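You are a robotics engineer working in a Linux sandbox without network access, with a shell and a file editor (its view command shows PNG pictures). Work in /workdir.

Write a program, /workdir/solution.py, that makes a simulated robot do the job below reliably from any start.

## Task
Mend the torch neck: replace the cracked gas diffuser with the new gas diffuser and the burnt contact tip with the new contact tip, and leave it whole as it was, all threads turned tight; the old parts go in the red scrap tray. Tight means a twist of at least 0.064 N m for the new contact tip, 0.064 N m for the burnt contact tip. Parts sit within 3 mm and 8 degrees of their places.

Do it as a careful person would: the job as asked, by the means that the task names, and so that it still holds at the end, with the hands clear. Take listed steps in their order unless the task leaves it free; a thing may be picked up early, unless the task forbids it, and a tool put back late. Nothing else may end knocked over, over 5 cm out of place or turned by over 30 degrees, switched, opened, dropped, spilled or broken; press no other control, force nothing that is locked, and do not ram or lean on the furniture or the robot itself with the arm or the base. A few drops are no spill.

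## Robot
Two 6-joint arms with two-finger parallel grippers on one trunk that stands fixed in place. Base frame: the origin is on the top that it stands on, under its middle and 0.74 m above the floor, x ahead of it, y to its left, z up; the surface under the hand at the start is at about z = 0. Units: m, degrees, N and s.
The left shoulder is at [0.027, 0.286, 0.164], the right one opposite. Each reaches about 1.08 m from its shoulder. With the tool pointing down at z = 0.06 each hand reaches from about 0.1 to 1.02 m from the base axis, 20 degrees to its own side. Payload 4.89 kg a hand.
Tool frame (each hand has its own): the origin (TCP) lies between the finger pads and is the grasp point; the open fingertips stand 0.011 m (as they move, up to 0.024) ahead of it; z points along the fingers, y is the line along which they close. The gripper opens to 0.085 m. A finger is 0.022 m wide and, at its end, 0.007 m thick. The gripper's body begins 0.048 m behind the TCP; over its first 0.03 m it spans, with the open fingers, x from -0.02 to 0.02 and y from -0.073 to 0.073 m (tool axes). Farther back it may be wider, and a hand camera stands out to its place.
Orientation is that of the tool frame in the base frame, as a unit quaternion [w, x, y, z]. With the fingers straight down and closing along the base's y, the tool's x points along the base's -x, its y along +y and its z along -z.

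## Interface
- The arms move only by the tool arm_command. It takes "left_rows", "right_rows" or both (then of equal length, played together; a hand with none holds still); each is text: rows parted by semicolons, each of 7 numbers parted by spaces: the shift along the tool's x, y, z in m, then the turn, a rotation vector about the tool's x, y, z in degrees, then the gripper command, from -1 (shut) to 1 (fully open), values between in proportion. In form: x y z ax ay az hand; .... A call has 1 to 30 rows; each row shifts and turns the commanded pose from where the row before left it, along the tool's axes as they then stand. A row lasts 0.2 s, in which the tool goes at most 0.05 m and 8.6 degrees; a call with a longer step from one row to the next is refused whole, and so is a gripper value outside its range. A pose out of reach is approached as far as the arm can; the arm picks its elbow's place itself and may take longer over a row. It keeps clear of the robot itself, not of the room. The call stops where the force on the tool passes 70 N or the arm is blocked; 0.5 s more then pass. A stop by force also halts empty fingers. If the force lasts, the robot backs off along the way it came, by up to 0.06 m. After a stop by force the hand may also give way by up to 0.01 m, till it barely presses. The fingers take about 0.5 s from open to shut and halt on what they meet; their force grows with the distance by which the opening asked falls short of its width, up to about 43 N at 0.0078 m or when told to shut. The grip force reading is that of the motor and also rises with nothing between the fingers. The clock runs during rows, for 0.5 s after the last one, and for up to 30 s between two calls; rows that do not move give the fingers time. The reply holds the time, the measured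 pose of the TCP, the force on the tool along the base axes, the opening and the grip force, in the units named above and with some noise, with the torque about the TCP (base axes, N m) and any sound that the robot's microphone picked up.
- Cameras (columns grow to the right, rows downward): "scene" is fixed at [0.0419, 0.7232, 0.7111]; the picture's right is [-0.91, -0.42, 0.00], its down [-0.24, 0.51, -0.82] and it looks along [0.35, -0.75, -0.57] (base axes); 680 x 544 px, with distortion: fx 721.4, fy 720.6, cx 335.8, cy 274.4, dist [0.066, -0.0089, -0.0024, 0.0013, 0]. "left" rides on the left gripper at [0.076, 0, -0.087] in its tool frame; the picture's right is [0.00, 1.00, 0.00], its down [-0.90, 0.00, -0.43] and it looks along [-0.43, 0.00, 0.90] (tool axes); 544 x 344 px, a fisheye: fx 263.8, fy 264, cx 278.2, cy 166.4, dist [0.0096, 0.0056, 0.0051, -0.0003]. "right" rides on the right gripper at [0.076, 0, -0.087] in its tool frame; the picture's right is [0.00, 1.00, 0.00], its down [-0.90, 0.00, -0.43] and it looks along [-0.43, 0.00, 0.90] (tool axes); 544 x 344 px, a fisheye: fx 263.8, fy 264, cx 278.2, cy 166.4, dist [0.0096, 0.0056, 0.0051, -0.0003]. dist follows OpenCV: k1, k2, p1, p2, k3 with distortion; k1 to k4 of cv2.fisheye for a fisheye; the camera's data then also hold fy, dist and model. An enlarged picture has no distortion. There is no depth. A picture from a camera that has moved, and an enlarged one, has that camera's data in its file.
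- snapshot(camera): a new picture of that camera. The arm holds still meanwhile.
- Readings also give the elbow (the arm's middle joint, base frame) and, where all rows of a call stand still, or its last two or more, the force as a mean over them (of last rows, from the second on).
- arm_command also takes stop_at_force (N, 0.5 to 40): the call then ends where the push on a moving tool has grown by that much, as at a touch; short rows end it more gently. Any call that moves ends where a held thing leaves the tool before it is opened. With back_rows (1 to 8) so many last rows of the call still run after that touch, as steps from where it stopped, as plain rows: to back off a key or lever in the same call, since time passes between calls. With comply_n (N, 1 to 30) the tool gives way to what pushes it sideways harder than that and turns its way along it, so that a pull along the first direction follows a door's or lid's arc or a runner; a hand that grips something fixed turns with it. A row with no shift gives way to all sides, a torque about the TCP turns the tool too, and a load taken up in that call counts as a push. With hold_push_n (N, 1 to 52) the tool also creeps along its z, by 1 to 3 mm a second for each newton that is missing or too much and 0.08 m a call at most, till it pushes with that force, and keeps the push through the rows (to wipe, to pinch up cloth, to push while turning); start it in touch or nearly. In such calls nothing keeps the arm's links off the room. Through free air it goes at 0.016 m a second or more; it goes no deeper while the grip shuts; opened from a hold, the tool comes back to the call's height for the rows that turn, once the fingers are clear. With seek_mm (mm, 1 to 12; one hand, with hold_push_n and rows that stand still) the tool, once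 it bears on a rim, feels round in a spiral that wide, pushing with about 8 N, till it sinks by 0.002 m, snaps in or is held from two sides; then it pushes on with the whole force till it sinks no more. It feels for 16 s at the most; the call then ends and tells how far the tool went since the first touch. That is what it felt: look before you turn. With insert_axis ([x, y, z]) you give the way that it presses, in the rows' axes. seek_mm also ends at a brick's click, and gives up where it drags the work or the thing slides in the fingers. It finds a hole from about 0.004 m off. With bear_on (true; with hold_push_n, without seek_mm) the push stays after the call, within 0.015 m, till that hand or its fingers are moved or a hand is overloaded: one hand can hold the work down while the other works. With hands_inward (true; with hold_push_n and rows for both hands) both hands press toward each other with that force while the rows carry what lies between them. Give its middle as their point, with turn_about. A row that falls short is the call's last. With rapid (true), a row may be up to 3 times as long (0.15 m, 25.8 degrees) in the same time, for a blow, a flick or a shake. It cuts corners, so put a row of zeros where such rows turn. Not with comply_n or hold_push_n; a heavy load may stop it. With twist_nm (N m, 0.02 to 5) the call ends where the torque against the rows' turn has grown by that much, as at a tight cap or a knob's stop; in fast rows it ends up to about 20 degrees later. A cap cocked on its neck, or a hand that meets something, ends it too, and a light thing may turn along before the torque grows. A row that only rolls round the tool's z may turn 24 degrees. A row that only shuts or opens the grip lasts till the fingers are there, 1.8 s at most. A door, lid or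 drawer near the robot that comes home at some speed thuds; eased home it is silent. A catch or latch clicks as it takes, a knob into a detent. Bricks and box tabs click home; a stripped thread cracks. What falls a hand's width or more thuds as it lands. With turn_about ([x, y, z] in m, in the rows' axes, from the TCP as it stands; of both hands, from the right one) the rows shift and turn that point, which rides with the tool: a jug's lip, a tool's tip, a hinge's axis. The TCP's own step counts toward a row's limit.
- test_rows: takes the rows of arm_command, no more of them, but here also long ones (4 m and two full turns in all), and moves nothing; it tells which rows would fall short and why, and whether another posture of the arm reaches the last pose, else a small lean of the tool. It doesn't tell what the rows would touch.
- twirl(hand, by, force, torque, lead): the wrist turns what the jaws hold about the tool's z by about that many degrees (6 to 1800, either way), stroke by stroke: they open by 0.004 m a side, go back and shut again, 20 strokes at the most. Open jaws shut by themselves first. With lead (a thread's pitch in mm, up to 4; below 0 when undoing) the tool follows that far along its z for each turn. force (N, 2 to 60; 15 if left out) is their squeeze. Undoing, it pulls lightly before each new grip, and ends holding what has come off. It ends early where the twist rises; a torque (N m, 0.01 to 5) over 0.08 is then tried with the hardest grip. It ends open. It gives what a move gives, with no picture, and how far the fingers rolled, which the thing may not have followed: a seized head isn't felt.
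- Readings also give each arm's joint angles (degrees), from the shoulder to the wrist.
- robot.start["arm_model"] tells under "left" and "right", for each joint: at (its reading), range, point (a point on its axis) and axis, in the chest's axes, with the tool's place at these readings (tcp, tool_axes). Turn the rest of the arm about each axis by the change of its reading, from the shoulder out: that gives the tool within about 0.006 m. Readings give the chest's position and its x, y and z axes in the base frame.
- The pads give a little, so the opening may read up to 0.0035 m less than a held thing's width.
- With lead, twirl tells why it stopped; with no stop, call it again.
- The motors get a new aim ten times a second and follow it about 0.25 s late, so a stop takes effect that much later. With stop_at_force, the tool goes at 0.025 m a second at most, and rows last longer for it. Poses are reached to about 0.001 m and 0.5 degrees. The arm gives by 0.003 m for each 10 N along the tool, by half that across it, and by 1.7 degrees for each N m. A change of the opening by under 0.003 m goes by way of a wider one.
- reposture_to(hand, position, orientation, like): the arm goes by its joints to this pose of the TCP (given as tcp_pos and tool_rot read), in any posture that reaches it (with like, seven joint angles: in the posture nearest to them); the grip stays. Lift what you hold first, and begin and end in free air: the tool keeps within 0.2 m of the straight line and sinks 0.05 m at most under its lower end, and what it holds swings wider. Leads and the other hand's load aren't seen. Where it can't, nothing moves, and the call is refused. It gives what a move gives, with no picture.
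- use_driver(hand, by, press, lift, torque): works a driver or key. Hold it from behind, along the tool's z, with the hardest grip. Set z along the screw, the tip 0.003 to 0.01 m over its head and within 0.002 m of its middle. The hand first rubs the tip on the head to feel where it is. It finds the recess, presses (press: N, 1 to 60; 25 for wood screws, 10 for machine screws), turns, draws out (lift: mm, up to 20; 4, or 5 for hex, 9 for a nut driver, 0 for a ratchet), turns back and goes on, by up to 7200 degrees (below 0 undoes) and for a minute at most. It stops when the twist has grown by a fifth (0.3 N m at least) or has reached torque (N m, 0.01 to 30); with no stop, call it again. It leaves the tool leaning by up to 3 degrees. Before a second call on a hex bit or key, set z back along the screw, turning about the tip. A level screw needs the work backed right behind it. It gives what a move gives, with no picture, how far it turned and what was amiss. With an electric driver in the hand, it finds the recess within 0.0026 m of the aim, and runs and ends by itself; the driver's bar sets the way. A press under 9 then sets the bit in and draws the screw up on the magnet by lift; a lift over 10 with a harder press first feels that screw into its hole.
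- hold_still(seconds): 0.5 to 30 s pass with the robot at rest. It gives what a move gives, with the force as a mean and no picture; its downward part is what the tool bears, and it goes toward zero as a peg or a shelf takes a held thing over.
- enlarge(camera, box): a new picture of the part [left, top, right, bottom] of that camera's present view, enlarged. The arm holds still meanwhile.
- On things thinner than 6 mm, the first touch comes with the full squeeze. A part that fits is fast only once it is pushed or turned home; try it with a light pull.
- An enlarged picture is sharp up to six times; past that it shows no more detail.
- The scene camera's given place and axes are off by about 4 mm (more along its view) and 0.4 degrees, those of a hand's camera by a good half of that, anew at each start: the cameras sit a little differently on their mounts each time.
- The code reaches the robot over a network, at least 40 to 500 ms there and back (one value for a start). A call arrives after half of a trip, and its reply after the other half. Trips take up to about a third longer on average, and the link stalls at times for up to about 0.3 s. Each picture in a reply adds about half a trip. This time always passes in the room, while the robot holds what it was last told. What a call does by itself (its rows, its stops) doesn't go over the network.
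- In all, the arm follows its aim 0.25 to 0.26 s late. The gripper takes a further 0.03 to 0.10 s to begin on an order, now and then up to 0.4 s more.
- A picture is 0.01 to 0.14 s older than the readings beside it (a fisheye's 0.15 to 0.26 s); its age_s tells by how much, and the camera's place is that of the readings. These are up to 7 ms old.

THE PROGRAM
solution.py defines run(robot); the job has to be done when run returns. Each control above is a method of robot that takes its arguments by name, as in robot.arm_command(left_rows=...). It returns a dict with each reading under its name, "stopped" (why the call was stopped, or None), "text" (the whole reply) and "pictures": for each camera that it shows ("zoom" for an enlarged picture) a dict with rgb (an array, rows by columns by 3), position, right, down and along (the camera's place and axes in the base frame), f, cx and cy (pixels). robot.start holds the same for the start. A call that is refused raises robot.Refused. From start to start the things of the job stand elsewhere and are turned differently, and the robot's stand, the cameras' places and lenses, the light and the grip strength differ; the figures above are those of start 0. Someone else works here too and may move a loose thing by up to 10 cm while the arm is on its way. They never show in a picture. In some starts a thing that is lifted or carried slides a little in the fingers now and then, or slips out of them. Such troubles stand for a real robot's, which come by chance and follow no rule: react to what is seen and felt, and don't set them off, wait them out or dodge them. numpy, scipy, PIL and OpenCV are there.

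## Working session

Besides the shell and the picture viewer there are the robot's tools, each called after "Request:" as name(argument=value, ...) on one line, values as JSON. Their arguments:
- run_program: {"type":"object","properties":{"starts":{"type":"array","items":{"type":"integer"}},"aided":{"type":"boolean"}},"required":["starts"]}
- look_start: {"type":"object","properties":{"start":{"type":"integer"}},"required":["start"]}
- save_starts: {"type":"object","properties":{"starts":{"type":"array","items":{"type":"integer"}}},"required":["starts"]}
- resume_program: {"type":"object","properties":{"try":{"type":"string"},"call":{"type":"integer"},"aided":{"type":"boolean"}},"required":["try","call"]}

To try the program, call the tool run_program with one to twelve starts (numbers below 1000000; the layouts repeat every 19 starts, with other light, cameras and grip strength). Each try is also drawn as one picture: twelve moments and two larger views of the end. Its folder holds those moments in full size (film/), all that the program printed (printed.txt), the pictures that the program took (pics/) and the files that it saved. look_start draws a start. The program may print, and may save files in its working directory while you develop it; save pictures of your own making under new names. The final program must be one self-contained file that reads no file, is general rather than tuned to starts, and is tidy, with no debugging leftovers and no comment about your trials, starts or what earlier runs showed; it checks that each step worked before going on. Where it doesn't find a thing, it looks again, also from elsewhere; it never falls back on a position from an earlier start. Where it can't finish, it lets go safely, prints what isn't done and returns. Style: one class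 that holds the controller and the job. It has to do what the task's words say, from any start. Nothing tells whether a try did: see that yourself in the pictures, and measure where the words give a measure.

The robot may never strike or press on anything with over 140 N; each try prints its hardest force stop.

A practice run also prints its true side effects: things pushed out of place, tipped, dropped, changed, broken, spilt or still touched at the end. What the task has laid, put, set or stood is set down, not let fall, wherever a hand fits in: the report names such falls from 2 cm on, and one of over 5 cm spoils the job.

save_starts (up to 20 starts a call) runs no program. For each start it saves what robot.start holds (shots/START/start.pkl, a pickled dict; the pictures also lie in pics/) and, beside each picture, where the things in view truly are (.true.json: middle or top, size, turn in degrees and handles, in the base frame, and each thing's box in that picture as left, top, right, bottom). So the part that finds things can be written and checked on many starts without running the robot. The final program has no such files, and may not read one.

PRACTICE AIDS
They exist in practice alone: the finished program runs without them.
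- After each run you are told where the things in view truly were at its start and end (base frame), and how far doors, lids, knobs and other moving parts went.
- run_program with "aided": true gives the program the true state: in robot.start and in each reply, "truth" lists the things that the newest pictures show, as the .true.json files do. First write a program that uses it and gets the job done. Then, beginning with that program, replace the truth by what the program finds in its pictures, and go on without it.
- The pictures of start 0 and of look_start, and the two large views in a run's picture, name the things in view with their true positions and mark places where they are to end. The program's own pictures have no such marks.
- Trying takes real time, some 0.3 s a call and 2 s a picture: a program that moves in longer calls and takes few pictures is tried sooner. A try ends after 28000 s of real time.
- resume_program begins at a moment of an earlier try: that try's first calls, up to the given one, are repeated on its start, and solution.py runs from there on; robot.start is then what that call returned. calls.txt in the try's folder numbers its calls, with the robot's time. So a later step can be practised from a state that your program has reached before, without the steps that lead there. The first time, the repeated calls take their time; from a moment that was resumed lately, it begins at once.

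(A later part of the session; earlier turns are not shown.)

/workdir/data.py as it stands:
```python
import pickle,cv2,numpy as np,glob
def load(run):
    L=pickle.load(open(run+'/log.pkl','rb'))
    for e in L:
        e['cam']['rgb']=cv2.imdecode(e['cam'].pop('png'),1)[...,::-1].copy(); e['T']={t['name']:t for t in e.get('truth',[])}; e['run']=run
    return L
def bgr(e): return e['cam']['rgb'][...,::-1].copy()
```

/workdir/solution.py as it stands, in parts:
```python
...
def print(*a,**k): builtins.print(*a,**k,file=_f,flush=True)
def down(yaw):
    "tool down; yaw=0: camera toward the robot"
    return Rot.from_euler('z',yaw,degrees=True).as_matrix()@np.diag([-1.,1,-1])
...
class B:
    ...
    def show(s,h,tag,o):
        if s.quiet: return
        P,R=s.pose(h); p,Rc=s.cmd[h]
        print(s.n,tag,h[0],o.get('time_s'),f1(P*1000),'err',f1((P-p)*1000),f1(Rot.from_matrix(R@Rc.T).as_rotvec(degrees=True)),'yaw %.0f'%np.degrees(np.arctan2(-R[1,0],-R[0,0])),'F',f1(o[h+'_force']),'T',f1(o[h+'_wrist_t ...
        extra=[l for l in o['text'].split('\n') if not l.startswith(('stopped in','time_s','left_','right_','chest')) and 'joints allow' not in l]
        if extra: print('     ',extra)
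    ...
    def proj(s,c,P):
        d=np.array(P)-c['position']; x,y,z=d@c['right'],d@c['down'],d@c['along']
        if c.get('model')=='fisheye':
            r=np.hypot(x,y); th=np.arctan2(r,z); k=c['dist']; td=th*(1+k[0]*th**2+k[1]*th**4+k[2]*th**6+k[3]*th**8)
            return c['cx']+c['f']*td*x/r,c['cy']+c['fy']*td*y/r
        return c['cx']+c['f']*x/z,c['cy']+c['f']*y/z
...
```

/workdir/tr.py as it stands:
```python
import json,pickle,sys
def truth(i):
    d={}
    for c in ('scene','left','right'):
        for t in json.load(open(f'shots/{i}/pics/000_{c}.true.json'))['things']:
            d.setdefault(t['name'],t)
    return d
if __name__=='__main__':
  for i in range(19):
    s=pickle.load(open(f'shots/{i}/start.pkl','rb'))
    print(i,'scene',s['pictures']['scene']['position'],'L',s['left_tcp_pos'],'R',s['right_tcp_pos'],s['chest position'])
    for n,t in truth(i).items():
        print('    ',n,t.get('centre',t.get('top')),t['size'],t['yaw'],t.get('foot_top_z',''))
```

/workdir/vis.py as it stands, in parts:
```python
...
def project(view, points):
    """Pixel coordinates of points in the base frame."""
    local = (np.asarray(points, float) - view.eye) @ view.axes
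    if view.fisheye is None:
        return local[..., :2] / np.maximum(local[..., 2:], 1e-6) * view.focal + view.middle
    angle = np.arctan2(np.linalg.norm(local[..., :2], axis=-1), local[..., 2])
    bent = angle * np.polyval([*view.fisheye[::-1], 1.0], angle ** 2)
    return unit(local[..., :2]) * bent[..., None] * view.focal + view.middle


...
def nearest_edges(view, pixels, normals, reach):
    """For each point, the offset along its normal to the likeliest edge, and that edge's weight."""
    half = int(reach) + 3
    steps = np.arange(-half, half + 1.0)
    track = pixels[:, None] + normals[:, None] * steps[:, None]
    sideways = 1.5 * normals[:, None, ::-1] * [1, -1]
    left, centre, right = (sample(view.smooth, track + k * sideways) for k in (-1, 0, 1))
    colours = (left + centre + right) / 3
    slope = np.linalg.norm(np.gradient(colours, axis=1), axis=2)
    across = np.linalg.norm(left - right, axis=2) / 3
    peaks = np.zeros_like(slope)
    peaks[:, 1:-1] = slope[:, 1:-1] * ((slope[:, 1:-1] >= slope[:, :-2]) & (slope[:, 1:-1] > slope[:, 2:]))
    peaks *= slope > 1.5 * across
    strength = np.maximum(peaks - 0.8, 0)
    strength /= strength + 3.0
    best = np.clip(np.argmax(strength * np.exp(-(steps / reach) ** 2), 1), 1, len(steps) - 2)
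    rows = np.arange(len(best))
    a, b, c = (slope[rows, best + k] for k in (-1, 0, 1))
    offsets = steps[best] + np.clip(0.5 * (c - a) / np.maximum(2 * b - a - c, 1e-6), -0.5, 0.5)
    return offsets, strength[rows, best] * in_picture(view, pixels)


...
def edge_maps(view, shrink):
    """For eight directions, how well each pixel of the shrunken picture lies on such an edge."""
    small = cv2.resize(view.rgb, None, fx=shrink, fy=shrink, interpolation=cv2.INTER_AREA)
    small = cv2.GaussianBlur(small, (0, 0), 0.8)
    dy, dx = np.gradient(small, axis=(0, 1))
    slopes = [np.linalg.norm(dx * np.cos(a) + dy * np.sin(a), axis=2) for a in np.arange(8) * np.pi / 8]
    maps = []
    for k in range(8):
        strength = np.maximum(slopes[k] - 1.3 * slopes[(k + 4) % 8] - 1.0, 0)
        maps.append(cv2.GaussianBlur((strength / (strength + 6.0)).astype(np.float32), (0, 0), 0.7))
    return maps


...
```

```bash
mkdir -p /workdir/src; cd /workdir/src; cat > a_model.py <<'E'
"""Mend a welding torch neck: swap its gas diffuser and contact tip, then refit the gas nozzle.

The right arm does the work and sees with its own camera, which it calibrates on the nozzle.
Poses are 4 x 4 matrices in the base frame; lengths are in metres unless marked as mm.
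"""
from collections import namedtuple
from itertools import product
from types import SimpleNamespace

import cv2
import numpy as np
from scipy.spatial.distance import cdist
from scipy.spatial.transform import Rotation

MM = 0.001
UP = np.array([0.0, 0.0, 1.0])

# ---------------------------------------------------------------------------------- the things

# A turned part in its own frame (z along its axis from its foot, mm): outer and inner profile and
# the circles that show as edges, all as (z, radius); its hexagon as (z low, z high, across flats);
# its width between the fingers; the height at which it is gripped, and how far ahead of the TCP
# that point then lies; the height of its foot over the torch's collar when it is home.
Shape = namedtuple("Shape", "outer bore rings hexagon width grip ahead seat")
NOZZLE = Shape(((0, 12.55), (53, 12.55), (77, 9.9)), ((0, 9.8), (53, 9.8), (77, 8)),
               ((0, 12.55), (0, 9.8), (7.2, 12.55), (19.2, 12.55), (77, 9.9), (77, 8)),
               None, 25, 40, 12, 0)
DIFFUSER = Shape(((0, 9), (0.5, 9.4), (21.5, 9.4), (22, 9)),
                 ((0, 7.1), (0.6, 6.4), (21.4, 6.4), (22, 7.1)),
                 ((0.5, 9.4), (0.6, 6.4), (21.5, 9.4), (21.4, 6.4)), None, 19, 11, 17, 22)
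TIP = Shape(((0, 4), (6.1, 4), (6.1, 5.7), (28.5, 5.7), (36.8, 3.25)), ((0, 0), (36.8, 0)),
            ((0, 4), (20.5, 5.7), (36.8, 3.25), (36.8, 0.65)), (6.1, 20.5, 12.9), 13, 14, 19, 38.3)
COLLAR_HEIGHT = 0.113
STEM_TOP = 0.0444
THREAD_PITCH_MM = 1.25
TIGHTENING_TORQUE = 0.15
TRAY_FLOOR = 0.004

# Colours as log ratios to the table's (red to green, blue to green, brightness), and their spread.
Colour = namedtuple("Colour", "tone spread")
TEAL = Colour((-0.40, 0.20, -0.35), (0.16, 0.14, 0.5))
BLUE = Colour((-0.60, 0.60, -0.40), (0.25, 0.22, 0.5))
RED = Colour((0.95, 0.10, -0.60), (0.40, 0.18, 0.7))
PAPER = Colour((-0.02, 0.04, 0.45), (0.10, 0.10, 0.25))
COPPER = Colour((0.45, -0.30, -0.50), (0.18, 0.16, 0.6))
WHITE = Colour((-0.02, 0.05, 0.20), (0.08, 0.08, 0.35))
BURNT = Colour((0.22, -0.01, -1.10), (0.14, 0.10, 0.4))
SCORCHED = Colour((0.10, -0.07, -0.55), (0.09, 0.09, 0.3))


def grid(xs, ys, zs, value):
    """Rows of x, y, z (given in mm) and a value, for every combination."""
    return np.array([(x * MM, y * MM, z * MM, value) for x, y, z in product(xs, ys, zs)])


def border(half_x, half_y, z, value, spacing=20):
    """Rows as from grid, along the sides of a level rectangle."""
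    xs, ys = (np.linspace(-half, half, int(2 * half / spacing) + 2) for half in (half_x, half_y))
    return np.vstack([grid(xs, ys[[0, -1]], [z], value), grid(xs[[0, -1]], ys, [z], value)])


def plate_probes(half_x, half_y, z):
    return np.vstack([border(half_x - 3, half_y - 3, z, 1), border(half_x + 4, half_y + 4, z, -1)])


# The larger things, each in its own frame on the table. Probes are points that have the colour (1)
# or lack it (-1); the body is a set of balls (x, y, z, radius) that the hand keeps off.
Fixture = namedtuple("Fixture", "colour probes turns body")
NECK_ON_STAND = np.array([0.0, 0.0385, COLLAR_HEIGHT])
STAND = Fixture(TEAL, plate_probes(40, 77.5, 8), range(0, 180, 2), np.vstack([
    grid(range(-40, 41, 5), np.arange(-77.5, 78, 5), [8], 0),
    grid([-30, 30], [-67, 66], [8], 7 * MM),
    grid(range(-20, 21, 10), [-56, -46, -36], range(15, 56, 10), 8 * MM),
    grid([0], range(-78, -25, 10), [34], 17 * MM),
    *[grid([0], [50 * np.sin(a) - 11.5], [84 - 50 * np.cos(a)], 11 * MM)
      for a in np.linspace(-0.1, np.pi / 2, 14)],
    grid([0], [38.5], range(94, 108, 4), 13 * MM),
    grid([0], [38.5], range(112, 130, 4), 10 * MM),
    grid([0], [38.5], range(133, 154, 4), 7 * MM)]))
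TRAY = Fixture(RED, plate_probes(60, 45, 26), range(0, 180, 4),
               np.vstack([border(58, 43, z, 3 * MM, 5) for z in (12, 24)]))
PEG_PLATE = Fixture(BLUE, plate_probes(45, 45, 12), range(0, 90, 3), np.vstack([
    grid(range(-45, 46, 5), range(-45, 46, 5), [12], 0)]))
LEAFLET = Fixture(PAPER, np.vstack([
    grid([6], range(-200, 201, 25), [0], 1), grid([-8], range(-200, 201, 25), [0], -1),
    *[grid([z * 0.364], [-y, y], [z], value)
      for z in (0, 60, 120, 180) for y, value in ((203, 1), (218, -1))]]),
    range(-60, 61, 2), np.vstack([
        grid([z * 0.364, 193 - z * 0.364], range(-210, 211, 15), [z], 8 * MM) for z in range(0, 271, 15)]))

# ----------------------------------------------------------------------------------- the robot

OPEN = 0.085
ARM_BASES = {"left": np.array([0.06, 0.42, 0.0]), "right": np.array([0.06, -0.42, 0.0])}
WRIST_BEHIND_TCP = 0.242
WRIST_LINK = 0.1
WRIST_SIDEWAYS = 0.134
ROWS_ABOVE_FINGERS = 185
SURVEY_STATIONS = ((0.30, -0.15, 0), (0.33, -0.14, 90), (0.30, 0.15, 0), (0.33, 0.20, 90))
CELL = 0.003
TABLE = np.stack(np.meshgrid(np.arange(-0.15, 0.75, CELL), np.arange(-0.55, 0.55, CELL), [0.0]), -1)[:, :, 0]


def hand_boxes(opening):
    """Boxes round the hand with a margin (tool frame): lower corners and upper corners."""
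    half = opening / 2 / MM
    boxes = np.array([
        (-12, 12, half + 8.5, 17, 24.5), (-13, 13, half + 15, -14, 18), (-18, 18, half + 31, -36, -14),
        (-24, 24, min(half + 46, 78), -56, -35), (-24, 24, 68 + half / 4, -100, -55),
        (-43, 43, 43, -200, -95), (38, 102, 26, -130, -78), (-59, -30, 22, -125, -79)]) * MM
    return boxes[:, [0, 2, 3]] * [1, -1, 1], boxes[:, [1, 2, 4]]


# ------------------------------------------------------------------------------------ geometry

def unit(v):
    v = np.asarray(v, float)
    return v / np.maximum(np.linalg.norm(v, axis=-1, keepdims=True), 1e-12)


def turn(vector):
    """The rotation matrix of a rotation vector in degrees."""
    return cv2.Rodrigues(np.radians(np.asarray(vector, float)))[0]


def turn_of(matrix):
    """The rotation vector, in degrees, of a rotation matrix."""
    return Rotation.from_matrix(matrix).as_rotvec(degrees=True)


def wrapped(angle, period=360):
    return (angle + period / 2) % period - period / 2


def bearing(vector):
    return np.degrees(np.arctan2(vector[1], vector[0]))


def angle_between(a, b):
    return np.degrees(np.arccos(np.clip(a @ b, -1, 1)))


def pose_of(position=(0, 0, 0), axes=np.eye(3)):
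    pose = np.eye(4)
    pose[:3, :3], pose[:3, 3] = axes, position
    return pose


def placed(pose, points):
    return np.asarray(points, float) @ pose[:3, :3].T + pose[:3, 3]


def shifted(pose, by):
    return pose_of(pose[:3, 3] + by, pose[:3, :3])


def backed(pose, distance):
    return shifted(pose, -distance * pose[:3, 2])


def at_height(pose, z):
    return shifted(pose, UP * (z - pose[2, 3]))


def turned(pose, vector, about):
    """The pose turned by a rotation vector (base axes, degrees) about a point."""
    return pose_of(about - turn(vector) @ about, turn(vector)) @ pose


def distance(a, b):
    return np.linalg.norm(a[:3, 3] - b[:3, 3])


def length_of(shape):
    return shape.outer[-1][0] * MM


def middle_of(shape, pose):
    return placed(pose, UP * length_of(shape) / 2)


def is_standing(pose):
    return abs(pose[2, 2]) > 0.8


def balls_of(shape, pose):
    """A part as a row of balls (x, y, z, radius)."""
    radius = shape.width / 2 * MM
    heights = np.linspace(0.6 * radius, length_of(shape) - 0.6 * radius, 7)
    return np.column_stack([placed(pose, heights[:, None] * UP), np.full(7, 1.1 * radius)])


def resting_poses(shape, point):
    """The ways in which a part can stand or lie with its middle over a point of a level surface."""
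    poses = [pose_of(point, turn(a * UP)) for a in range(0, 60, 12 if shape.hexagon else 60)]
    for a in np.arange(0, 180 if shape is DIFFUSER else 360, 0.25 / length_of(shape)):
        axes = turn(a * UP) @ turn([0, 90, 0]) @ turn(30 * UP)
        poses.append(backed(pose_of(point + UP * shape.width / 2 * MM, axes), length_of(shape) / 2))
    return poses


def hand_pose(position, heading, lean=0):
    """The tool pointing down. At heading 0 its camera faces the robot; a lean below 0 lowers it."""
    return pose_of(position, turn(heading * UP) @ turn([0, 180 + lean, 0]))


def pan_of(tool):
    """The angle of the right arm's first joint at a pose of the tool."""
    wrist = (backed(tool, WRIST_BEHIND_TCP)[:3, 3] - ARM_BASES["right"])[:2]
    return bearing(wrist) - np.degrees(np.arcsin(min(1, WRIST_SIDEWAYS / np.linalg.norm(wrist))))


def heading_of(tool):
    """The tool's heading, counted on the side on which the last joint has its range."""
    pan = pan_of(tool)
    return pan + wrapped(bearing(tool[:3, 1]) - 90 - pan)


def wrist_balls(tool):
    """The right arm's wrist joints as balls (x, y, z, radius)."""
    sideways = turn(pan_of(tool) * UP)[:, 1]
    outer = backed(tool, WRIST_BEHIND_TCP)[:3, 3]
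    inner = outer - WRIST_LINK * unit(np.cross(tool[:3, 2], sideways))
    centres = [outer, (outer + inner) / 2, *(inner - k * WRIST_SIDEWAYS * sideways for k in (0, 0.5, 1, 1.4))]
    return np.column_stack([centres, np.full(len(centres), 0.06)])


def between(start, goal, step):
    """Poses on the straight way to goal, at most step and 8 degrees apart."""
    spin = (heading_of(goal) - heading_of(start)) * UP
    rest = turn_of(turn(-spin) @ goal[:3, :3] @ start[:3, :3].T)
    count = int(max(distance(start, goal) / step, (np.linalg.norm(spin) + np.linalg.norm(rest)) / 8)) + 1
    return [pose_of((1 - t) * start[:3, 3] + t * goal[:3, 3], turn(t * spin) @ turn(t * rest) @ start[:3, :3])
            for t in np.arange(1, count + 1) / count]


def rows_through(poses, opening):
    """The rows that lead from the first pose through the others."""
    steps = [np.linalg.inv(a) @ b for a, b in zip(poses, poses[1:])]
    grip = np.clip(2 * opening / OPEN - 1, -1, 1)
    return ";".join(" ".join(f"{v:.6f}" for v in (*step[:3, 3], *turn_of(step[:3, :3]), grip))
                    for step in steps)


def gaps(tool, opening, obstacles, load=None):
    """The room round each box of the hand, the wrist and the load (balls); below 0 is a collision."""
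    low, high = hand_boxes(opening)
    local = placed(np.linalg.inv(tool), obstacles[:, :3])[:, None]
    outside = np.maximum(low - local, local - high)
    away = np.linalg.norm(np.maximum(outside, 0), axis=2) + np.minimum(outside.max(2), 0)
    over_table = tool[2, 3] + np.minimum(low * tool[2, :3], high * tool[2, :3]).sum(1)
    room = list(np.minimum((away - obstacles[:, 3:]).min(0), over_table))
    for balls in (wrist_balls(tool), *([] if load is None else [load])):
        apart = cdist(balls[:, :3], obstacles[:, :3]) - obstacles[:, 3]
        room.append((np.minimum(apart.min(1), balls[:, 2]) - balls[:, 3]).min())
    return np.array(room)


def grasp_on(shape, pose, heading, lean):
    """The tool's pose round a part, its fingertips off the surface now and once the part stands."""
    tool = backed(hand_pose(placed(pose, UP * shape.grip * MM), heading, lean), shape.ahead * MM)
    axis, foot = pose[:3, 2], pose[:3, 3]
    if shape is DIFFUSER and axis @ tool[:3, 2] > 0:
        axis, foot = -axis, foot + axis * length_of(shape)
    floor = foot[2] if is_standing(pose) else middle_of(shape, pose)[2] - shape.width / 2 * MM
    tips = np.array([[-11, 0, 24], [11, 0, 24]]) * MM
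    tool = shifted(tool, UP * max(0, max(floor, 0) + 0.002 - placed(tool, tips)[:, 2].min()))
    return shifted(tool, axis * max(0, 0.004 - ((placed(tool, tips) - foot) @ axis).min()))


def standoff_of(shape, pose, tool):
    """The tool drawn back along its axis until its fingertips are well clear of a part."""
    balls = balls_of(shape, np.linalg.inv(tool) @ pose)
    return backed(tool, 0.033 - (balls[:, 2] - balls[:, 3]).min())

E
cat > b_vision.py <<'E'

# -------------------------------------------------------------------------------------- vision

def make_view(picture, mount):
    """A picture with its camera; mount is the camera's true pose relative to the given one."""
    axes = np.column_stack([picture[k] for k in ("right", "down", "along")])
    given = pose_of(picture["position"], Rotation.from_matrix(axes).as_matrix())
    fisheye = np.asarray(picture["dist"], float) if picture.get("model") == "fisheye" else None
    rgb = np.asarray(picture["rgb"], np.float32)[:None if fisheye is None else ROWS_ABOVE_FINGERS]
    return SimpleNamespace(
        given=given, pose=given @ mount, rgb=rgb, smooth=cv2.GaussianBlur(rgb, (0, 0), 1.0),
        focal=np.array([picture["f"], picture.get("fy", picture["f"])], float),
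        centre=np.array([picture["cx"], picture["cy"]], float), fisheye=fisheye)


def project(view, points):
    """Pixel coordinates of points in the base frame."""
    local = (np.asarray(points, float) - view.pose[:3, 3]) @ view.pose[:3, :3]
    if view.fisheye is None:
        return local[..., :2] / np.maximum(local[..., 2:], 1e-6) * view.focal + view.centre
    angle = np.arctan2(np.linalg.norm(local[..., :2], axis=-1), local[..., 2])
    bent = angle * np.polyval([*view.fisheye[::-1], 1.0], np.minimum(angle, 1.5) ** 2)
    return unit(local[..., :2]) * bent[..., None] * view.focal + view.centre


def back_project(view, pixel, point, normal):
    """Where a pixel's ray in an enlarged picture meets the plane through point with that normal."""
    eye, ray = view.pose[:3, 3], view.pose[:3, :3] @ [*((pixel - view.centre) / view.focal), 1]
    return eye + ray * ((point - eye) @ normal) / (ray @ normal)


def pixels_per_mm(view, point):
    return view.focal[0] * MM / max((point - view.pose[:3, 3]) @ view.pose[:3, 2], 0.02)


def sample(image, pixels):
    """An image's values at pixel coordinates (rows by columns by 2)."""
    return cv2.remap(image, np.asarray(pixels, np.float32), None, cv2.INTER_LINEAR,
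                     borderMode=cv2.BORDER_REPLICATE)


def in_picture(view, pixels):
    return np.all((pixels >= 2) & (pixels < np.array(view.rgb.shape[1::-1]) - 3), axis=-1)


def tone_of(rgb, table):
    red, green, blue = np.moveaxis(np.log((rgb + 2) / (table + 2)), -1, 0)
    return np.stack([red - green, blue - green, (red + green + blue) / 3], -1).astype(np.float32)


def likeness(tone, colour):
    """How much tones resemble a colour, from 0 to 1."""
    return np.exp(-0.5 * (((tone - colour.tone) / colour.spread) ** 2).sum(-1)).astype(np.float32)


def from_above(views, images, height):
    """The mean of the views' images over the table's cells, as if all lay at that height."""
    total = count = 0
    for view, image in zip(views, images):
        pixels = project(view, TABLE + height * UP)
        seen = in_picture(view, pixels) & (np.linalg.norm(pixels - view.centre, axis=-1) < view.focal[0])
        total, count = total + sample(image, pixels) * seen, count + seen
    return (total / np.maximum(count, 1)).astype(np.float32)


def scan(views, table, fixture):
    """Where a fixture stands, and how well the views agree with that (1 at best)."""
    images = [np.minimum(4 * likeness(tone_of(v.rgb, table), fixture.colour), 2) - 1 for v in views]
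    pad = int(np.linalg.norm(fixture.probes[:, :2], axis=1).max() / CELL) + 2
    maps = {z: np.pad(from_above(views, images, z), pad) for z in set(fixture.probes[:, 2])}
    rows, columns = TABLE.shape[:2]
    found = []
    for angle in fixture.turns:
        cells = np.rint(fixture.probes[:, :3] @ turn(angle * UP).T / CELL).astype(int) + pad
        score = sum(maps[z][v:v + rows, u:u + columns] * np.float32(sign)
                    for (u, v, _), (z, sign) in zip(cells, fixture.probes[:, 2:]))
        _, best, _, (u, v) = cv2.minMaxLoc(score)
        found.append((pose_of(TABLE[v, u], turn(angle * UP)), best / len(cells)))
    return max(found, key=lambda item: item[1])


def material(shape, points):
    """Which points (the part's frame, mm) lie within the part."""
    z, radius = points[..., 2], np.linalg.norm(points[..., :2], axis=-1)
    outer = np.interp(z, *np.transpose(shape.outer))
    if shape.hexagon:
        low, high, flats = shape.hexagon
        off_flat = np.arctan2(points[..., 1], points[..., 0]) % (np.pi / 3) - np.pi / 6
        outer = np.where((z > low + 0.1) & (z < high - 0.1), flats / 2 / np.cos(off_flat), outer)
    bore = np.interp(z, *np.transpose(shape.bore))
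    return ((z > 0.1) & (z < shape.outer[-1][0] - 0.1) & (radius < outer - 0.1)
            & ((radius > bore + 0.1) | (bore == 0)))


def on_circle(z, radius, angle):
    return np.stack([radius * np.cos(angle), radius * np.sin(angle), z + 0 * angle], -1)


def outline(shape, eye, step):
    """Points and tangents of the edges that show from eye (the part's frame, mm)."""
    points, tangents = [], []

    def line(a, b):
        count = max(1, int(np.linalg.norm(b - a) / step))
        points.append(a + (np.arange(count)[:, None] + 0.5) / count * (b - a))
        tangents.append(np.tile(unit(b - a), (count, 1)))

    for z, radius in shape.rings:
        angles = np.linspace(0, 2 * np.pi, max(8, int(2 * np.pi * radius / step)), endpoint=False)
        points.append(on_circle(z, radius, angles))
        tangents.append(on_circle(0, 1, angles + np.pi / 2))
    for (z0, r0), (z1, r1) in zip(shape.outer, shape.outer[1:]):
        if z1 - z0 > 2:
            cosine = (r0 + (r1 - r0) / (z1 - z0) * (eye[2] - z0)) / max(np.hypot(*eye[:2]), 1e-6)
            for side in (-1, 1) if abs(cosine) < 1 else ():
                angle = np.arctan2(eye[1], eye[0]) + side * np.arccos(cosine)
                line(on_circle(z0, r0, angle), on_circle(z1, r1, angle))
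    if shape.hexagon:
        *heights, flats = shape.hexagon
        lower, upper = (on_circle(z, flats / np.sqrt(3), np.arange(7) * np.pi / 3) for z in heights)
        for k in range(6):
            line(lower[k], lower[k + 1])
            line(upper[k], upper[k + 1])
            line(lower[k], upper[k])
    points, tangents = np.concatenate(points), np.concatenate(tangents)
    along_sight = np.r_[0.3, 0.6, 1:12, 12:length_of(shape) / MM + 5:2.5]
    seen = ~material(shape, points[:, None] + unit(eye - points)[:, None] * along_sight[:, None]).any(1)
    return points[seen], tangents[seen]


def drawn_edges(view, shape, pose, step):
    """A part's visible edge points in its own frame and in pixels, and their normals in pixels."""
    points, tangents = outline(shape, placed(np.linalg.inv(pose), view.pose[:3, 3]) / MM, step)
    pixels = project(view, placed(pose, points * MM))
    along = unit(project(view, placed(pose, (points + 0.1 * tangents) * MM)) - pixels)
    return points * MM, pixels, along[:, ::-1] * [1, -1]


def nearest_edges(view, pixels, normals, reach):
    """For each point, the offset along its normal to the likeliest edge, and that edge's weight."""
    steps = np.arange(-int(reach) - 3, int(reach) + 4.0)
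    track = pixels[:, None] + normals[:, None] * steps[:, None]
    sideways = 1.5 * normals[:, None, ::-1] * [1, -1]
    left, centre, right = (sample(view.smooth, track + k * sideways) for k in (-1, 0, 1))
    slope = np.linalg.norm(np.gradient((left + centre + right) / 3, axis=1), axis=2)
    peaks = (slope >= np.roll(slope, 1, 1)) & (slope > np.roll(slope, -1, 1))
    peaks &= slope > 0.5 * np.linalg.norm(left - right, axis=2)
    strength = np.maximum(slope * peaks - 0.8, 0)
    strength /= strength + 3.0
    best = np.argmax((strength * np.exp(-(steps / reach) ** 2))[:, 1:-1], 1) + 1
    rows = np.arange(len(best))
    a, b, c = (slope[rows, best + k] for k in (-1, 0, 1))
    offsets = steps[best] + np.clip(0.5 * (c - a) / np.maximum(2 * b - a - c, 1e-6), -0.5, 0.5)
    return offsets, strength[rows, best] * in_picture(view, pixels)


def fit(views, shape, pose, freedom, basis=np.eye(3), mount=None):
    """Pull a part's model onto the edges in some views; support is the share of edges that show.

    freedom: how far it may shift (mm) and turn (degrees) along the axes of basis. Given a first
    guess of the camera's mount, that is estimated too.
    """
    spread = np.array([*freedom, *(() if mount is None else (2.5, 2.5, 5, 0.25, 0.25, 0.25))], float)
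    middle = middle_of(shape, pose)

    def solved(x):
        x = x * spread
        true_mount = None if mount is None else mount @ pose_of(x[6:9] * MM, turn(x[9:]))
        for view in () if mount is None else views:
            view.pose = view.given @ true_mount
        return shifted(turned(pose, basis @ x[3:6], middle), basis @ x[:3] * MM), true_mount

    def misfit(x):
        now, _ = solved(x)
        return np.concatenate([((project(view, placed(now, points)) - edges) * normals).sum(1) / span
                               for view, points, edges, normals, span in matches])

    x = np.zeros(len(spread))
    for window in (1.3, 1.0, 0.75, 0.55, 0.4, 0.3, 0.3, 0.3):
        now, _ = solved(x)
        matches, weights = [], []
        for view in views:
            points, pixels, normals = drawn_edges(view, shape, now, 0.7)
            reach = max(window * pixels_per_mm(view, middle), 2.0)
            offsets, weight = nearest_edges(view, pixels, normals, reach)
            matches.append((view, points, pixels + normals * offsets[:, None], normals, reach / 2))
            weights.append(weight)
        weights = np.concatenate(weights)
        for _ in range(2):
            error = misfit(x)
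            jacobian = np.column_stack([(misfit(x + 1e-3 * d) - error) / 1e-3 for d in np.eye(len(x))])
            weighted = jacobian.T * weights / (1 + error ** 2) ** 2
            x = x - np.linalg.solve(weighted @ jacobian + np.eye(len(x)), weighted @ error + x)
    support = np.mean(weights * np.exp(-misfit(x) ** 2 / 2))
    now, true_mount = solved(x)
    return SimpleNamespace(pose=now, support=support, mount=true_mount)


def edge_maps(view, shrink):
    """For eight directions, how well each pixel of the shrunken picture lies on such an edge."""
    small = cv2.resize(view.rgb, None, fx=shrink, fy=shrink, interpolation=cv2.INTER_AREA)
    dy, dx = np.gradient(cv2.GaussianBlur(small, (0, 0), 0.8), axis=(0, 1))
    slopes = [np.linalg.norm(dx * np.cos(a) + dy * np.sin(a), axis=2) for a in np.arange(8) * np.pi / 8]
    strengths = [np.maximum(slopes[k] - 1.3 * slopes[k - 4] - 1.0, 0) for k in range(8)]
    return [cv2.GaussianBlur((s / (s + 6.0)).astype(np.float32), (0, 0), 0.7) for s in strengths]


def hunt(view, shape, guesses, reach, normal=UP, keep=4):
    """Slide guessed poses within a plane by up to reach; gives those that cover most edges."""
    scale = pixels_per_mm(view, middle_of(shape, guesses[0]))
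    shrink = min(1.0, 1 / (0.45 * scale))
    span = int(reach / MM * scale * shrink) + 1
    pad = 2 * span + 2
    maps = [np.pad(m, pad) for m in edge_maps(view, shrink)]
    limit = np.array(maps[0].shape[::-1]) - span - 1
    found = []
    for pose in guesses:
        _, pixels, normals = drawn_edges(view, shape, pose, 1.5)
        cells = np.clip(np.rint((pixels + 0.5) * shrink - 0.5).astype(int) + pad, span, limit)
        bins = np.rint(np.arctan2(normals[:, 1], normals[:, 0]) / (np.pi / 8)).astype(int) % 8
        score = sum(maps[k][v - span:v + span + 1, u - span:u + span + 1] for (u, v), k in zip(cells, bins))
        _, best, _, where = cv2.minMaxLoc(score / len(cells))
        middle = middle_of(shape, pose)
        pixel = project(view, middle) + (np.array(where) - span) / shrink
        found.append((best, shifted(pose, back_project(view, pixel, middle, normal) - middle)))
    return [pose for _, pose in sorted(found, key=lambda item: -item[0])[:keep]]


def tone_at(view, table, shape, pose):
    """The tone that a picture shows where a part would be."""
    heights, angles = np.meshgrid(np.linspace(0.15, 0.95, 12) * length_of(shape) / MM, np.arange(24) / 3.8)
    points = on_circle(heights, 0.85 * np.interp(heights, *np.transpose(shape.outer)), angles)
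    return np.median(tone_of(sample(view.smooth, project(view, placed(pose, points * MM))), table), (0, 1))

E
cat > stage1.py <<'E'

class S:
    def __init__(self, robot):
        self.robot=robot; self.state=robot.start; self.opening=OPEN
    def call(self, control, **a):
        r=getattr(self.robot,control)(**a)
        if 'right_tcp_pos' in r: self.state=r
        return r
    def tool(self,hand='right'):
        w,x,y,z=self.state[hand+'_tool_rot']; return pose_of(self.state[hand+'_tcp_pos'],Rotation.from_quat([x,y,z,w]).as_matrix())
    def follow(self,poses,hand='right'):
        poses=[self.tool(hand),*poses]
        for i in range(0,len(poses)-1,30):
            r=self.call('arm_command',**{hand+'_rows':rows_through(poses[i:i+31],self.opening)})
            if r['stopped']: print(r['text'])
        e=distance(self.tool(hand),poses[-1])
        if e>0.006: print('short',hand,e,r['text'][:300])
def run(robot):
    import pickle
    s=S(robot); log=[]
    t=s.tool('left'); base=ARM_BASES['left']; out=(t[:3,3]-base)*[1,1,0]
    up=pose_of(base+0.36*unit(out)+0.55*UP,t[:3,:3]); s.follow(between(t,up,0.045),'left')
    s.follow([turned(up,a*UP,base) for a in np.linspace(0,140-bearing(out),30)[1:]],'left')
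    for x,y,h in SURVEY_STATIONS:
        s.follow(between(s.tool(),hand_pose([x,y,0.42],h,12),0.045)); s.call('hold_still',seconds=0.5)
        o=s.call('snapshot',camera='right'); c=dict(o['pictures']['right']); c['png']=cv2.imencode('.png',c.pop('rgb')[...,::-1])[1]
        log.append(dict(tag='survey',cam=c,truth=o['truth']))
    r=robot.test_rows(right_rows='0 0 0.01 0 0 0 1'); print(r)
    r=robot.test_rows(right_rows='0 0 2 0 0 0 1'); print(r)
    pickle.dump(log,open('log.pkl','wb'))
E
cd ..; cat src/a_model.py src/b_vision.py src/stage1.py > solution.py; python3 -c "import solution"; sed -i 's/^    r=robot.test_rows.*$/&/' solution.py
```

```text
(no output)
```

Request:
run_program(starts=[190], aided=true)

```text
start 190: the program crashed; ended at 25 s after 16 calls; force stops 0; side effects: none; picture: runs/019_start190/film.png
truly, at the start (base frame, m): new gas diffuser middle [0.372, 0.123, 0.011], turned 70.0 degrees; new contact tip middle [0.192, -0.014, 0.019], turned -63.0 degrees; gas nozzle middle [0.275, 0.05, 0.152], turned -90.0 degrees; burnt contact tip middle [0.275, 0.05, 0.169], turned -90.0 degrees; red scrap tray top [0.175, -0.141, 0.004], turned -63.0 degrees; leaflet middle [0.576, 0.067, 0.133], turned -107.0 degrees
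truly, at the end (base frame, m): new gas diffuser middle [0.372, 0.123, 0.011], turned 70.0 degrees; new contact tip middle [0.192, -0.014, 0.019], turned -63.0 degrees; gas nozzle middle [0.275, 0.05, 0.152], turned -90.0 degrees; burnt contact tip middle [0.275, 0.05, 0.169], turned -90.0 degrees; red scrap tray top [0.175, -0.141, 0.004], turned -63.0 degrees; leaflet middle [0.576, 0.067, 0.133], turned -107.0 degrees
short left 0.006797900706889285 time_s: 7.8
left_tcp_pos: [-0.2182, 0.6506, 0.5563]
left_tool_rot: [-0.001, 0.998, -0.062, -0.001]
left_force: [-0.2, 0.3, 0.3]
left_wrist_torque: [0.02, -0.01, -0.02]
left_gripper_width: 0.0854
left_finger_force: 0.0
left_joint angles: [-162.2, -12.3, 0.0, 68.4, 56.2, 89.9, 10.7]
left_elbow: [0.145
{'stopped': None, 'text': 'every row is in reach', 'every row is in reach': '', 'truth': [{'name': 'new gas diffuser', 'centre': [0.372, 0.123, 0.011], 'size': [0.019, 0.019, 0.022], 'yaw': 70.0, 'tilt': 0, 'foot_top_z': [0.0, 0.022]}, {'name': 'new contact tip', 'centre': [0.192, -0.014, 0.019], 'size': [0.015, 0.013, 0.037], 'yaw': -63.0, 'tilt': 0, 'foot_top_z': [0.0, 0.037]}, {'name': 'gas nozzle', 'centre': [0.275, 0.05, 0.152], 'size': [0.025, 0.025, 0.077], 'yaw': -90.0, 'tilt': 0, 'foot_top_z': [0.113, 0.19]}, {'name': 'burnt contact tip', 'centre': [0.275, 0.05, 0.169], 'size': [0.015, 0.013, 0.037], 'yaw': -90.0, 'tilt': 0, 'foot_top_z': [0.151, 0.188]}, {'name': 'red scrap tray', 'top': [0.175, -0.141, 0.004], 'size': [0.11, 0.08], 'yaw': -63.0}, {'name': 'leaflet', 'centre': [0.576, 0.067, 0.133], 'size': [0.42, 0.193, 0.265], 'yaw': -107.0, 'tilt': 0, 'foot_top_z': [0.0, 0.265]}], 'pictures': {}}
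Traceback (most recent call last):
  File "solution.py", line 538, in run
    r=robot.test_rows(right_rows='0 0 2 0 0 0 1'); print(r)
Refused: 2.0 is not a number from -1.5 to 1.5
```

```bash
cd /workdir; cat >> src/b_vision.py <<'E'

def likely_spots(views, table, part, count):
    """Points over the table where the views show a patch of a part's size and colour, best first."""
    images = []
    for view in views:
        ground = cv2.medianBlur(view.rgb.astype(np.uint8), 25).astype(np.float32)
        contrast = np.linalg.norm(tone_of(view.rgb, ground) * [2, 2, 1], axis=2)
        patch = likeness(tone_of(view.rgb, table), part.colour) * np.clip(contrast / 0.3 - 0.3, 0, 1)
        images.append(cv2.GaussianBlur(patch, (0, 0), 2.5) - cv2.GaussianBlur(patch, (0, 0), 8))
    plan = from_above(views, [np.sqrt(np.maximum(image, 0)) for image in images], 0.014)
    rows, columns = np.nonzero((plan == cv2.dilate(plan, np.ones((9, 9)))) & (plan > 0.05))
    best = np.argsort(-plan[rows, columns])[:count]
    return TABLE[rows[best], columns[best]], plan[rows[best], columns[best]]

E
cat > core.sh <<'E'
cat src/a_model.py src/b_vision.py src/c_class.py > core.py 2>/dev/null
E
sh core.sh; cat > u1.py <<'E'
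from core import *
from data import *
from tr import truth
import time,sys
np.set_printoptions(precision=3,suppress=True,linewidth=200)
for r in (100,101,102,104,106,107):
    L=load(f'runs/011_start{r}'); V=[make_view(e['cam'],np.eye(4)) for e in L if e['tag']=='survey']; T=truth(r%19)
    g=TABLE[120:250:4,90:170:4]
    tab=np.median(np.concatenate([sample(v.rgb,project(v,g))[in_picture(v,project(v,g))] for v in V]),0)
    t=time.time(); print(r,tab)
    for n,F in (('gas nozzle',STAND),('red scrap tray',TRAY),('peg',PEG_PLATE),('leaflet',LEAFLET)):
        p,s=scan(V,tab,F); q=T.get(n,{})
        c=placed(p,{'gas nozzle':NECK_ON_STAND,'leaflet':[0.0965,0,0]}.get(n,[0,0,0]))
        print('   ',n,c[:2],'%.0f %.2f'%(bearing(p[:3,0]),s),'true',q.get('centre',q.get('top')),q.get('yaw'),'%.1f'%(time.time()-t))
    for n,c in (('new gas diffuser',WHITE),('new contact tip',COPPER)):
        P,s=likely_spots(V,tab,SimpleNamespace(colour=c),12); d=np.linalg.norm(P[:,:2]-T[n]['centre'][:2],axis=1)
        print('   ',n,'rank',d.argmin(),'%.3f'%d.min(),s[:6],P[0,:2])
E
python3 u1.py
```

```text
100 [160.344 157.64  146.338]
    gas nozzle [ 0.222 -0.001] 0 0.70 true [0.225, 0.0, 0.152] -90.0 1.0
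    red scrap tray [ 0.156 -0.259] 104 0.55 true [0.158, -0.256, 0.004] -74.0 1.5
    peg [0.222 0.188] 0 0.80 true None None 1.8
    leaflet [ 0.519 -0.002] -4 0.48 true [0.513, 0.014, 0.133] -94.0 2.7
    new gas diffuser rank 10 0.276 [0.656 0.652 0.635 0.634 0.62  0.578] [ 0.423 -0.091]
    new contact tip rank 2 0.007 [0.648 0.627 0.588 0.475 0.352 0.349] [ 0.642 -0.187]
101 [155.741 150.078 137.119]
    gas nozzle [0.276 0.002] 0 0.78 true [0.275, 0.0, 0.152] -90.0 0.8
    red scrap tray [ 0.237 -0.238] 68 0.63 true [0.236, -0.235, 0.004] -112.0 1.3
    peg [0.279 0.188] 0 0.47 true None None 1.6
    leaflet [ 0.558 -0.093] 4 0.57 true [0.552, -0.101, 0.133] -85.0 2.6
    new gas diffuser rank 8 0.192 [0.674 0.632 0.631 0.61  0.584 0.581] [ 0.48  -0.223]
    new contact tip rank 1 0.003 [0.605 0.56  0.465 0.368 0.356 0.322] [ 0.564 -0.1  ]
102 [159.936 151.062 137.555]
    gas nozzle [0.276 0.002] 0 0.77 true [0.275, 0.0, 0.152] -90.0 0.8
    red scrap tray [ 0.219 -0.205] 68 0.64 true [0.22, -0.206, 0.004] -113.0 1.2
    peg [0.279 0.191] 0 0.47 true None None 1.4
    leaflet [ 0.539 -0.133] 18 0.58 true [0.539, -0.132, 0.133] -70.0 2.1
    new gas diffuser rank 9 0.041 [0.664 0.625 0.606 0.605 0.596 0.596] [0.384 0.032]
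    new contact tip rank 1 0.003 [0.526 0.484 0.392 0.347 0.322 0.292] [ 0.54  -0.154]
104 [124.049 118.625 106.799]
    gas nozzle [0.279 0.095] 0 0.57 true [0.275, 0.1, 0.152] -90.0 0.6
    red scrap tray [ 0.318 -0.136] 76 0.67 true [0.313, -0.139, 0.004] -104.0 1.0
    peg [0.279 0.281] 0 0.43 true None None 1.2
    leaflet [ 0.055 -0.025] 0 0.40 true [0.63, 0.109, 0.133] -93.0 1.9
    new gas diffuser rank 4 0.060 [0.629 0.621 0.586 0.583 0.583 0.577] [0.54  0.116]
    new contact tip rank 2 0.005 [0.711 0.622 0.611 0.318 0.236 0.229] [0.288 0.155]
106 [151.505 144.906 138.438]
    gas nozzle [ 0.225 -0.052] 0 0.70 true [0.225, -0.05, 0.152] -90.0 0.9
    red scrap tray [ 0.348 -0.262] 80 0.39 true [0.35, -0.265, 0.004] -97.0 1.3
    peg [0.228 0.137] 0 0.73 true None None 1.7
    leaflet [0.45  0.067] -8 0.44 true [0.445, 0.072, 0.133] -100.0 2.6
    new gas diffuser rank 8 0.238 [0.638 0.625 0.537 0.529 0.525 0.521] [ 0.336 -0.079]
    new contact tip rank 1 0.002 [0.712 0.652 0.632 0.598 0.402 0.401] [ 0.519 -0.094]
107 [131.85  128.031 120.203]
    gas nozzle [0.273 0.002] 0 0.74 true [0.275, 0.0, 0.152] -90.0 0.8
    red scrap tray [ 0.132 -0.163] 120 0.48 true [0.137, -0.166, 0.004] -62.0 1.3
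    peg [0.273 0.194] 0 0.45 true None None 1.6
    leaflet [ 0.61  -0.119] 12 0.58 true [0.605, -0.114, 0.133] -78.0 2.6
    new gas diffuser rank 8 0.006 [0.615 0.603 0.582 0.576 0.556 0.552] [0.747 0.059]
    new contact tip rank 1 0.004 [0.552 0.493 0.413 0.362 0.322 0.312] [ 0.621 -0.127]
```

```bash
cd /workdir; python3 - <<'E'
s=open('src/b_vision.py').read()
s=s[:s.index('\ndef likely_spots')]
s+='''
def likely_spots(views, table, colour, leaflet, count):
    """Points over the table where the views show a small patch of a colour, best first."""
    images = []
    for view in views:
        ground = cv2.medianBlur(view.rgb.astype(np.uint8), 25).astype(np.float32)
        contrast = np.linalg.norm(tone_of(view.rgb, ground) * [2, 2, 1], axis=2)
        patch = likeness(tone_of(view.rgb, table), colour) * np.clip(contrast / 0.2 - 0.3, 0, 1)
        image = np.sqrt(np.maximum(cv2.GaussianBlur(patch, (0, 0), 3) - cv2.GaussianBlur(patch, (0, 0), 7), 0))
        if leaflet is not None:
            corners = project(view, placed(leaflet, LEAFLET.body[:, :3] - [0.006, 0, 0]))
            cv2.fillConvexPoly(image, cv2.convexHull(np.rint(corners).astype(np.int32)), 0)
        images.append(image)
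    plan = from_above(views, images, 0.014)
    rows, columns = np.nonzero((plan == cv2.dilate(plan, np.ones((9, 9)))) & (plan > 0.05))
    best = np.argsort(-plan[rows, columns])[:count]
    return TABLE[rows[best], columns[best]], plan[rows[best], columns[best]]

'''
open('src/b_vision.py','w').write(s)
s=open('src/a_model.py').read()
s=s.replace("np.arange(-0.15, 0.75, CELL), np.arange(-0.55, 0.55, CELL)","np.arange(-0.03, 0.7, CELL), np.arange(-0.5, 0.5, CELL)")
open('src/a_model.py','w').write(s)
s=open('u1.py').read()
s=s.replace("likely_spots(V,tab,SimpleNamespace(colour=c),12)","likely_spots(V,tab,c,p,12)").replace("TABLE[120:250:4,90:170:4]","TABLE[70:260:4,40:120:4]").replace("        print('   ',n,c[:2]","        if n=='leaflet': print('   ',n,c[:2]").replace("P[0,:2])","P[:3,:2].tolist().__repr__()[:0],P[:3,:2].ravel())")
open('u1.py','w').write(s)
E
sh core.sh; python3 u1.py
```

```text
100 [159.059 156.062 144.656]
    leaflet [ 0.513 -0.105] -4 0.47 true [0.513, 0.014, 0.133] -94.0 1.7
    new gas diffuser rank 1 0.006 [0.51  0.397 0.356 0.341 0.328 0.309]  [0.429 0.121 0.147 0.121 0.171 0.175]
    new contact tip rank 0 0.006 [0.498 0.207 0.204 0.165 0.164 0.15 ]  [ 0.111  0.145  0.219  0.046  0.222 -0.059]
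101 [153.335 147.79  135.246]
    leaflet [ 0.558 -0.097] 4 0.57 true [0.552, -0.101, 0.133] -85.0 1.5
    new gas diffuser rank 10 0.082 [0.488 0.381 0.372 0.359 0.349 0.334]  [-0.03   0.07   0.276 -0.044  0.225  0.175]
    new contact tip rank 0 0.004 [0.469 0.293 0.221 0.167 0.16  0.157]  [ 0.129 -0.062  0.288  0.037  0.303  0.004]
102 [159.668 150.881 138.438]
    leaflet [ 0.539 -0.134] 18 0.59 true [0.539, -0.132, 0.133] -70.0 1.4
    new gas diffuser rank 2 0.004 [0.486 0.437 0.381 0.376 0.372 0.371]  [-0.03   0.073  0.225  0.175  0.201  0.133]
    new contact tip rank 0 0.002 [0.411 0.286 0.226 0.189 0.18  0.168]  [ 0.345 -0.014  0.288  0.037  0.303  0.001]
104 [123.415 118.394 107.   ]
    leaflet [0.636 0.109] -2 0.39 true [0.63, 0.109, 0.133] -93.0 1.4
    new gas diffuser rank 1 0.007 [0.511 0.504 0.503 0.401 0.39  0.365]  [-0.027  0.064  0.369  0.121  0.306  0.139]
    new contact tip rank 2 0.005 [0.616 0.554 0.518 0.202 0.167 0.158]  [0.288 0.16  0.294 0.199 0.396 0.079]
106 [156.203 148.898 136.59 ]
    leaflet [ 0.423 -0.108] -8 0.42 true [0.445, 0.072, 0.133] -100.0 1.5
    new gas diffuser rank 3 0.004 [0.526 0.517 0.495 0.449 0.385 0.373]  [ 0.639  0.022  0.363  0.118  0.669 -0.278]
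    new contact tip rank 0 0.003 [0.537 0.425 0.213 0.207 0.201 0.193]  [ 0.261  0.277  0.597 -0.209  0.225 -0.176]
107 [130.259 126.896 119.334]
    leaflet [ 0.61  -0.117] 12 0.57 true [0.605, -0.114, 0.133] -78.0 1.7
    new gas diffuser rank 0 0.007 [0.51  0.426 0.423 0.389 0.387 0.369]  [ 0.354  0.118 -0.03   0.073  0.474  0.073]
    new contact tip rank 0 0.004 [0.421 0.29  0.287 0.169 0.168 0.164]  [ 0.198 -0.008  0.3   -0.011  0.285  0.043]
```

```bash
cd /workdir; sed -i '/test_rows/d; s/if e>0.006: print(.short.,hand,e,r\[.text.\]\[:300\])/if e>0.012: print("short",hand,e)/' src/stage1.py; cat src/a_model.py src/b_vision.py src/stage1.py > solution.py
```

```text
(no output)
```

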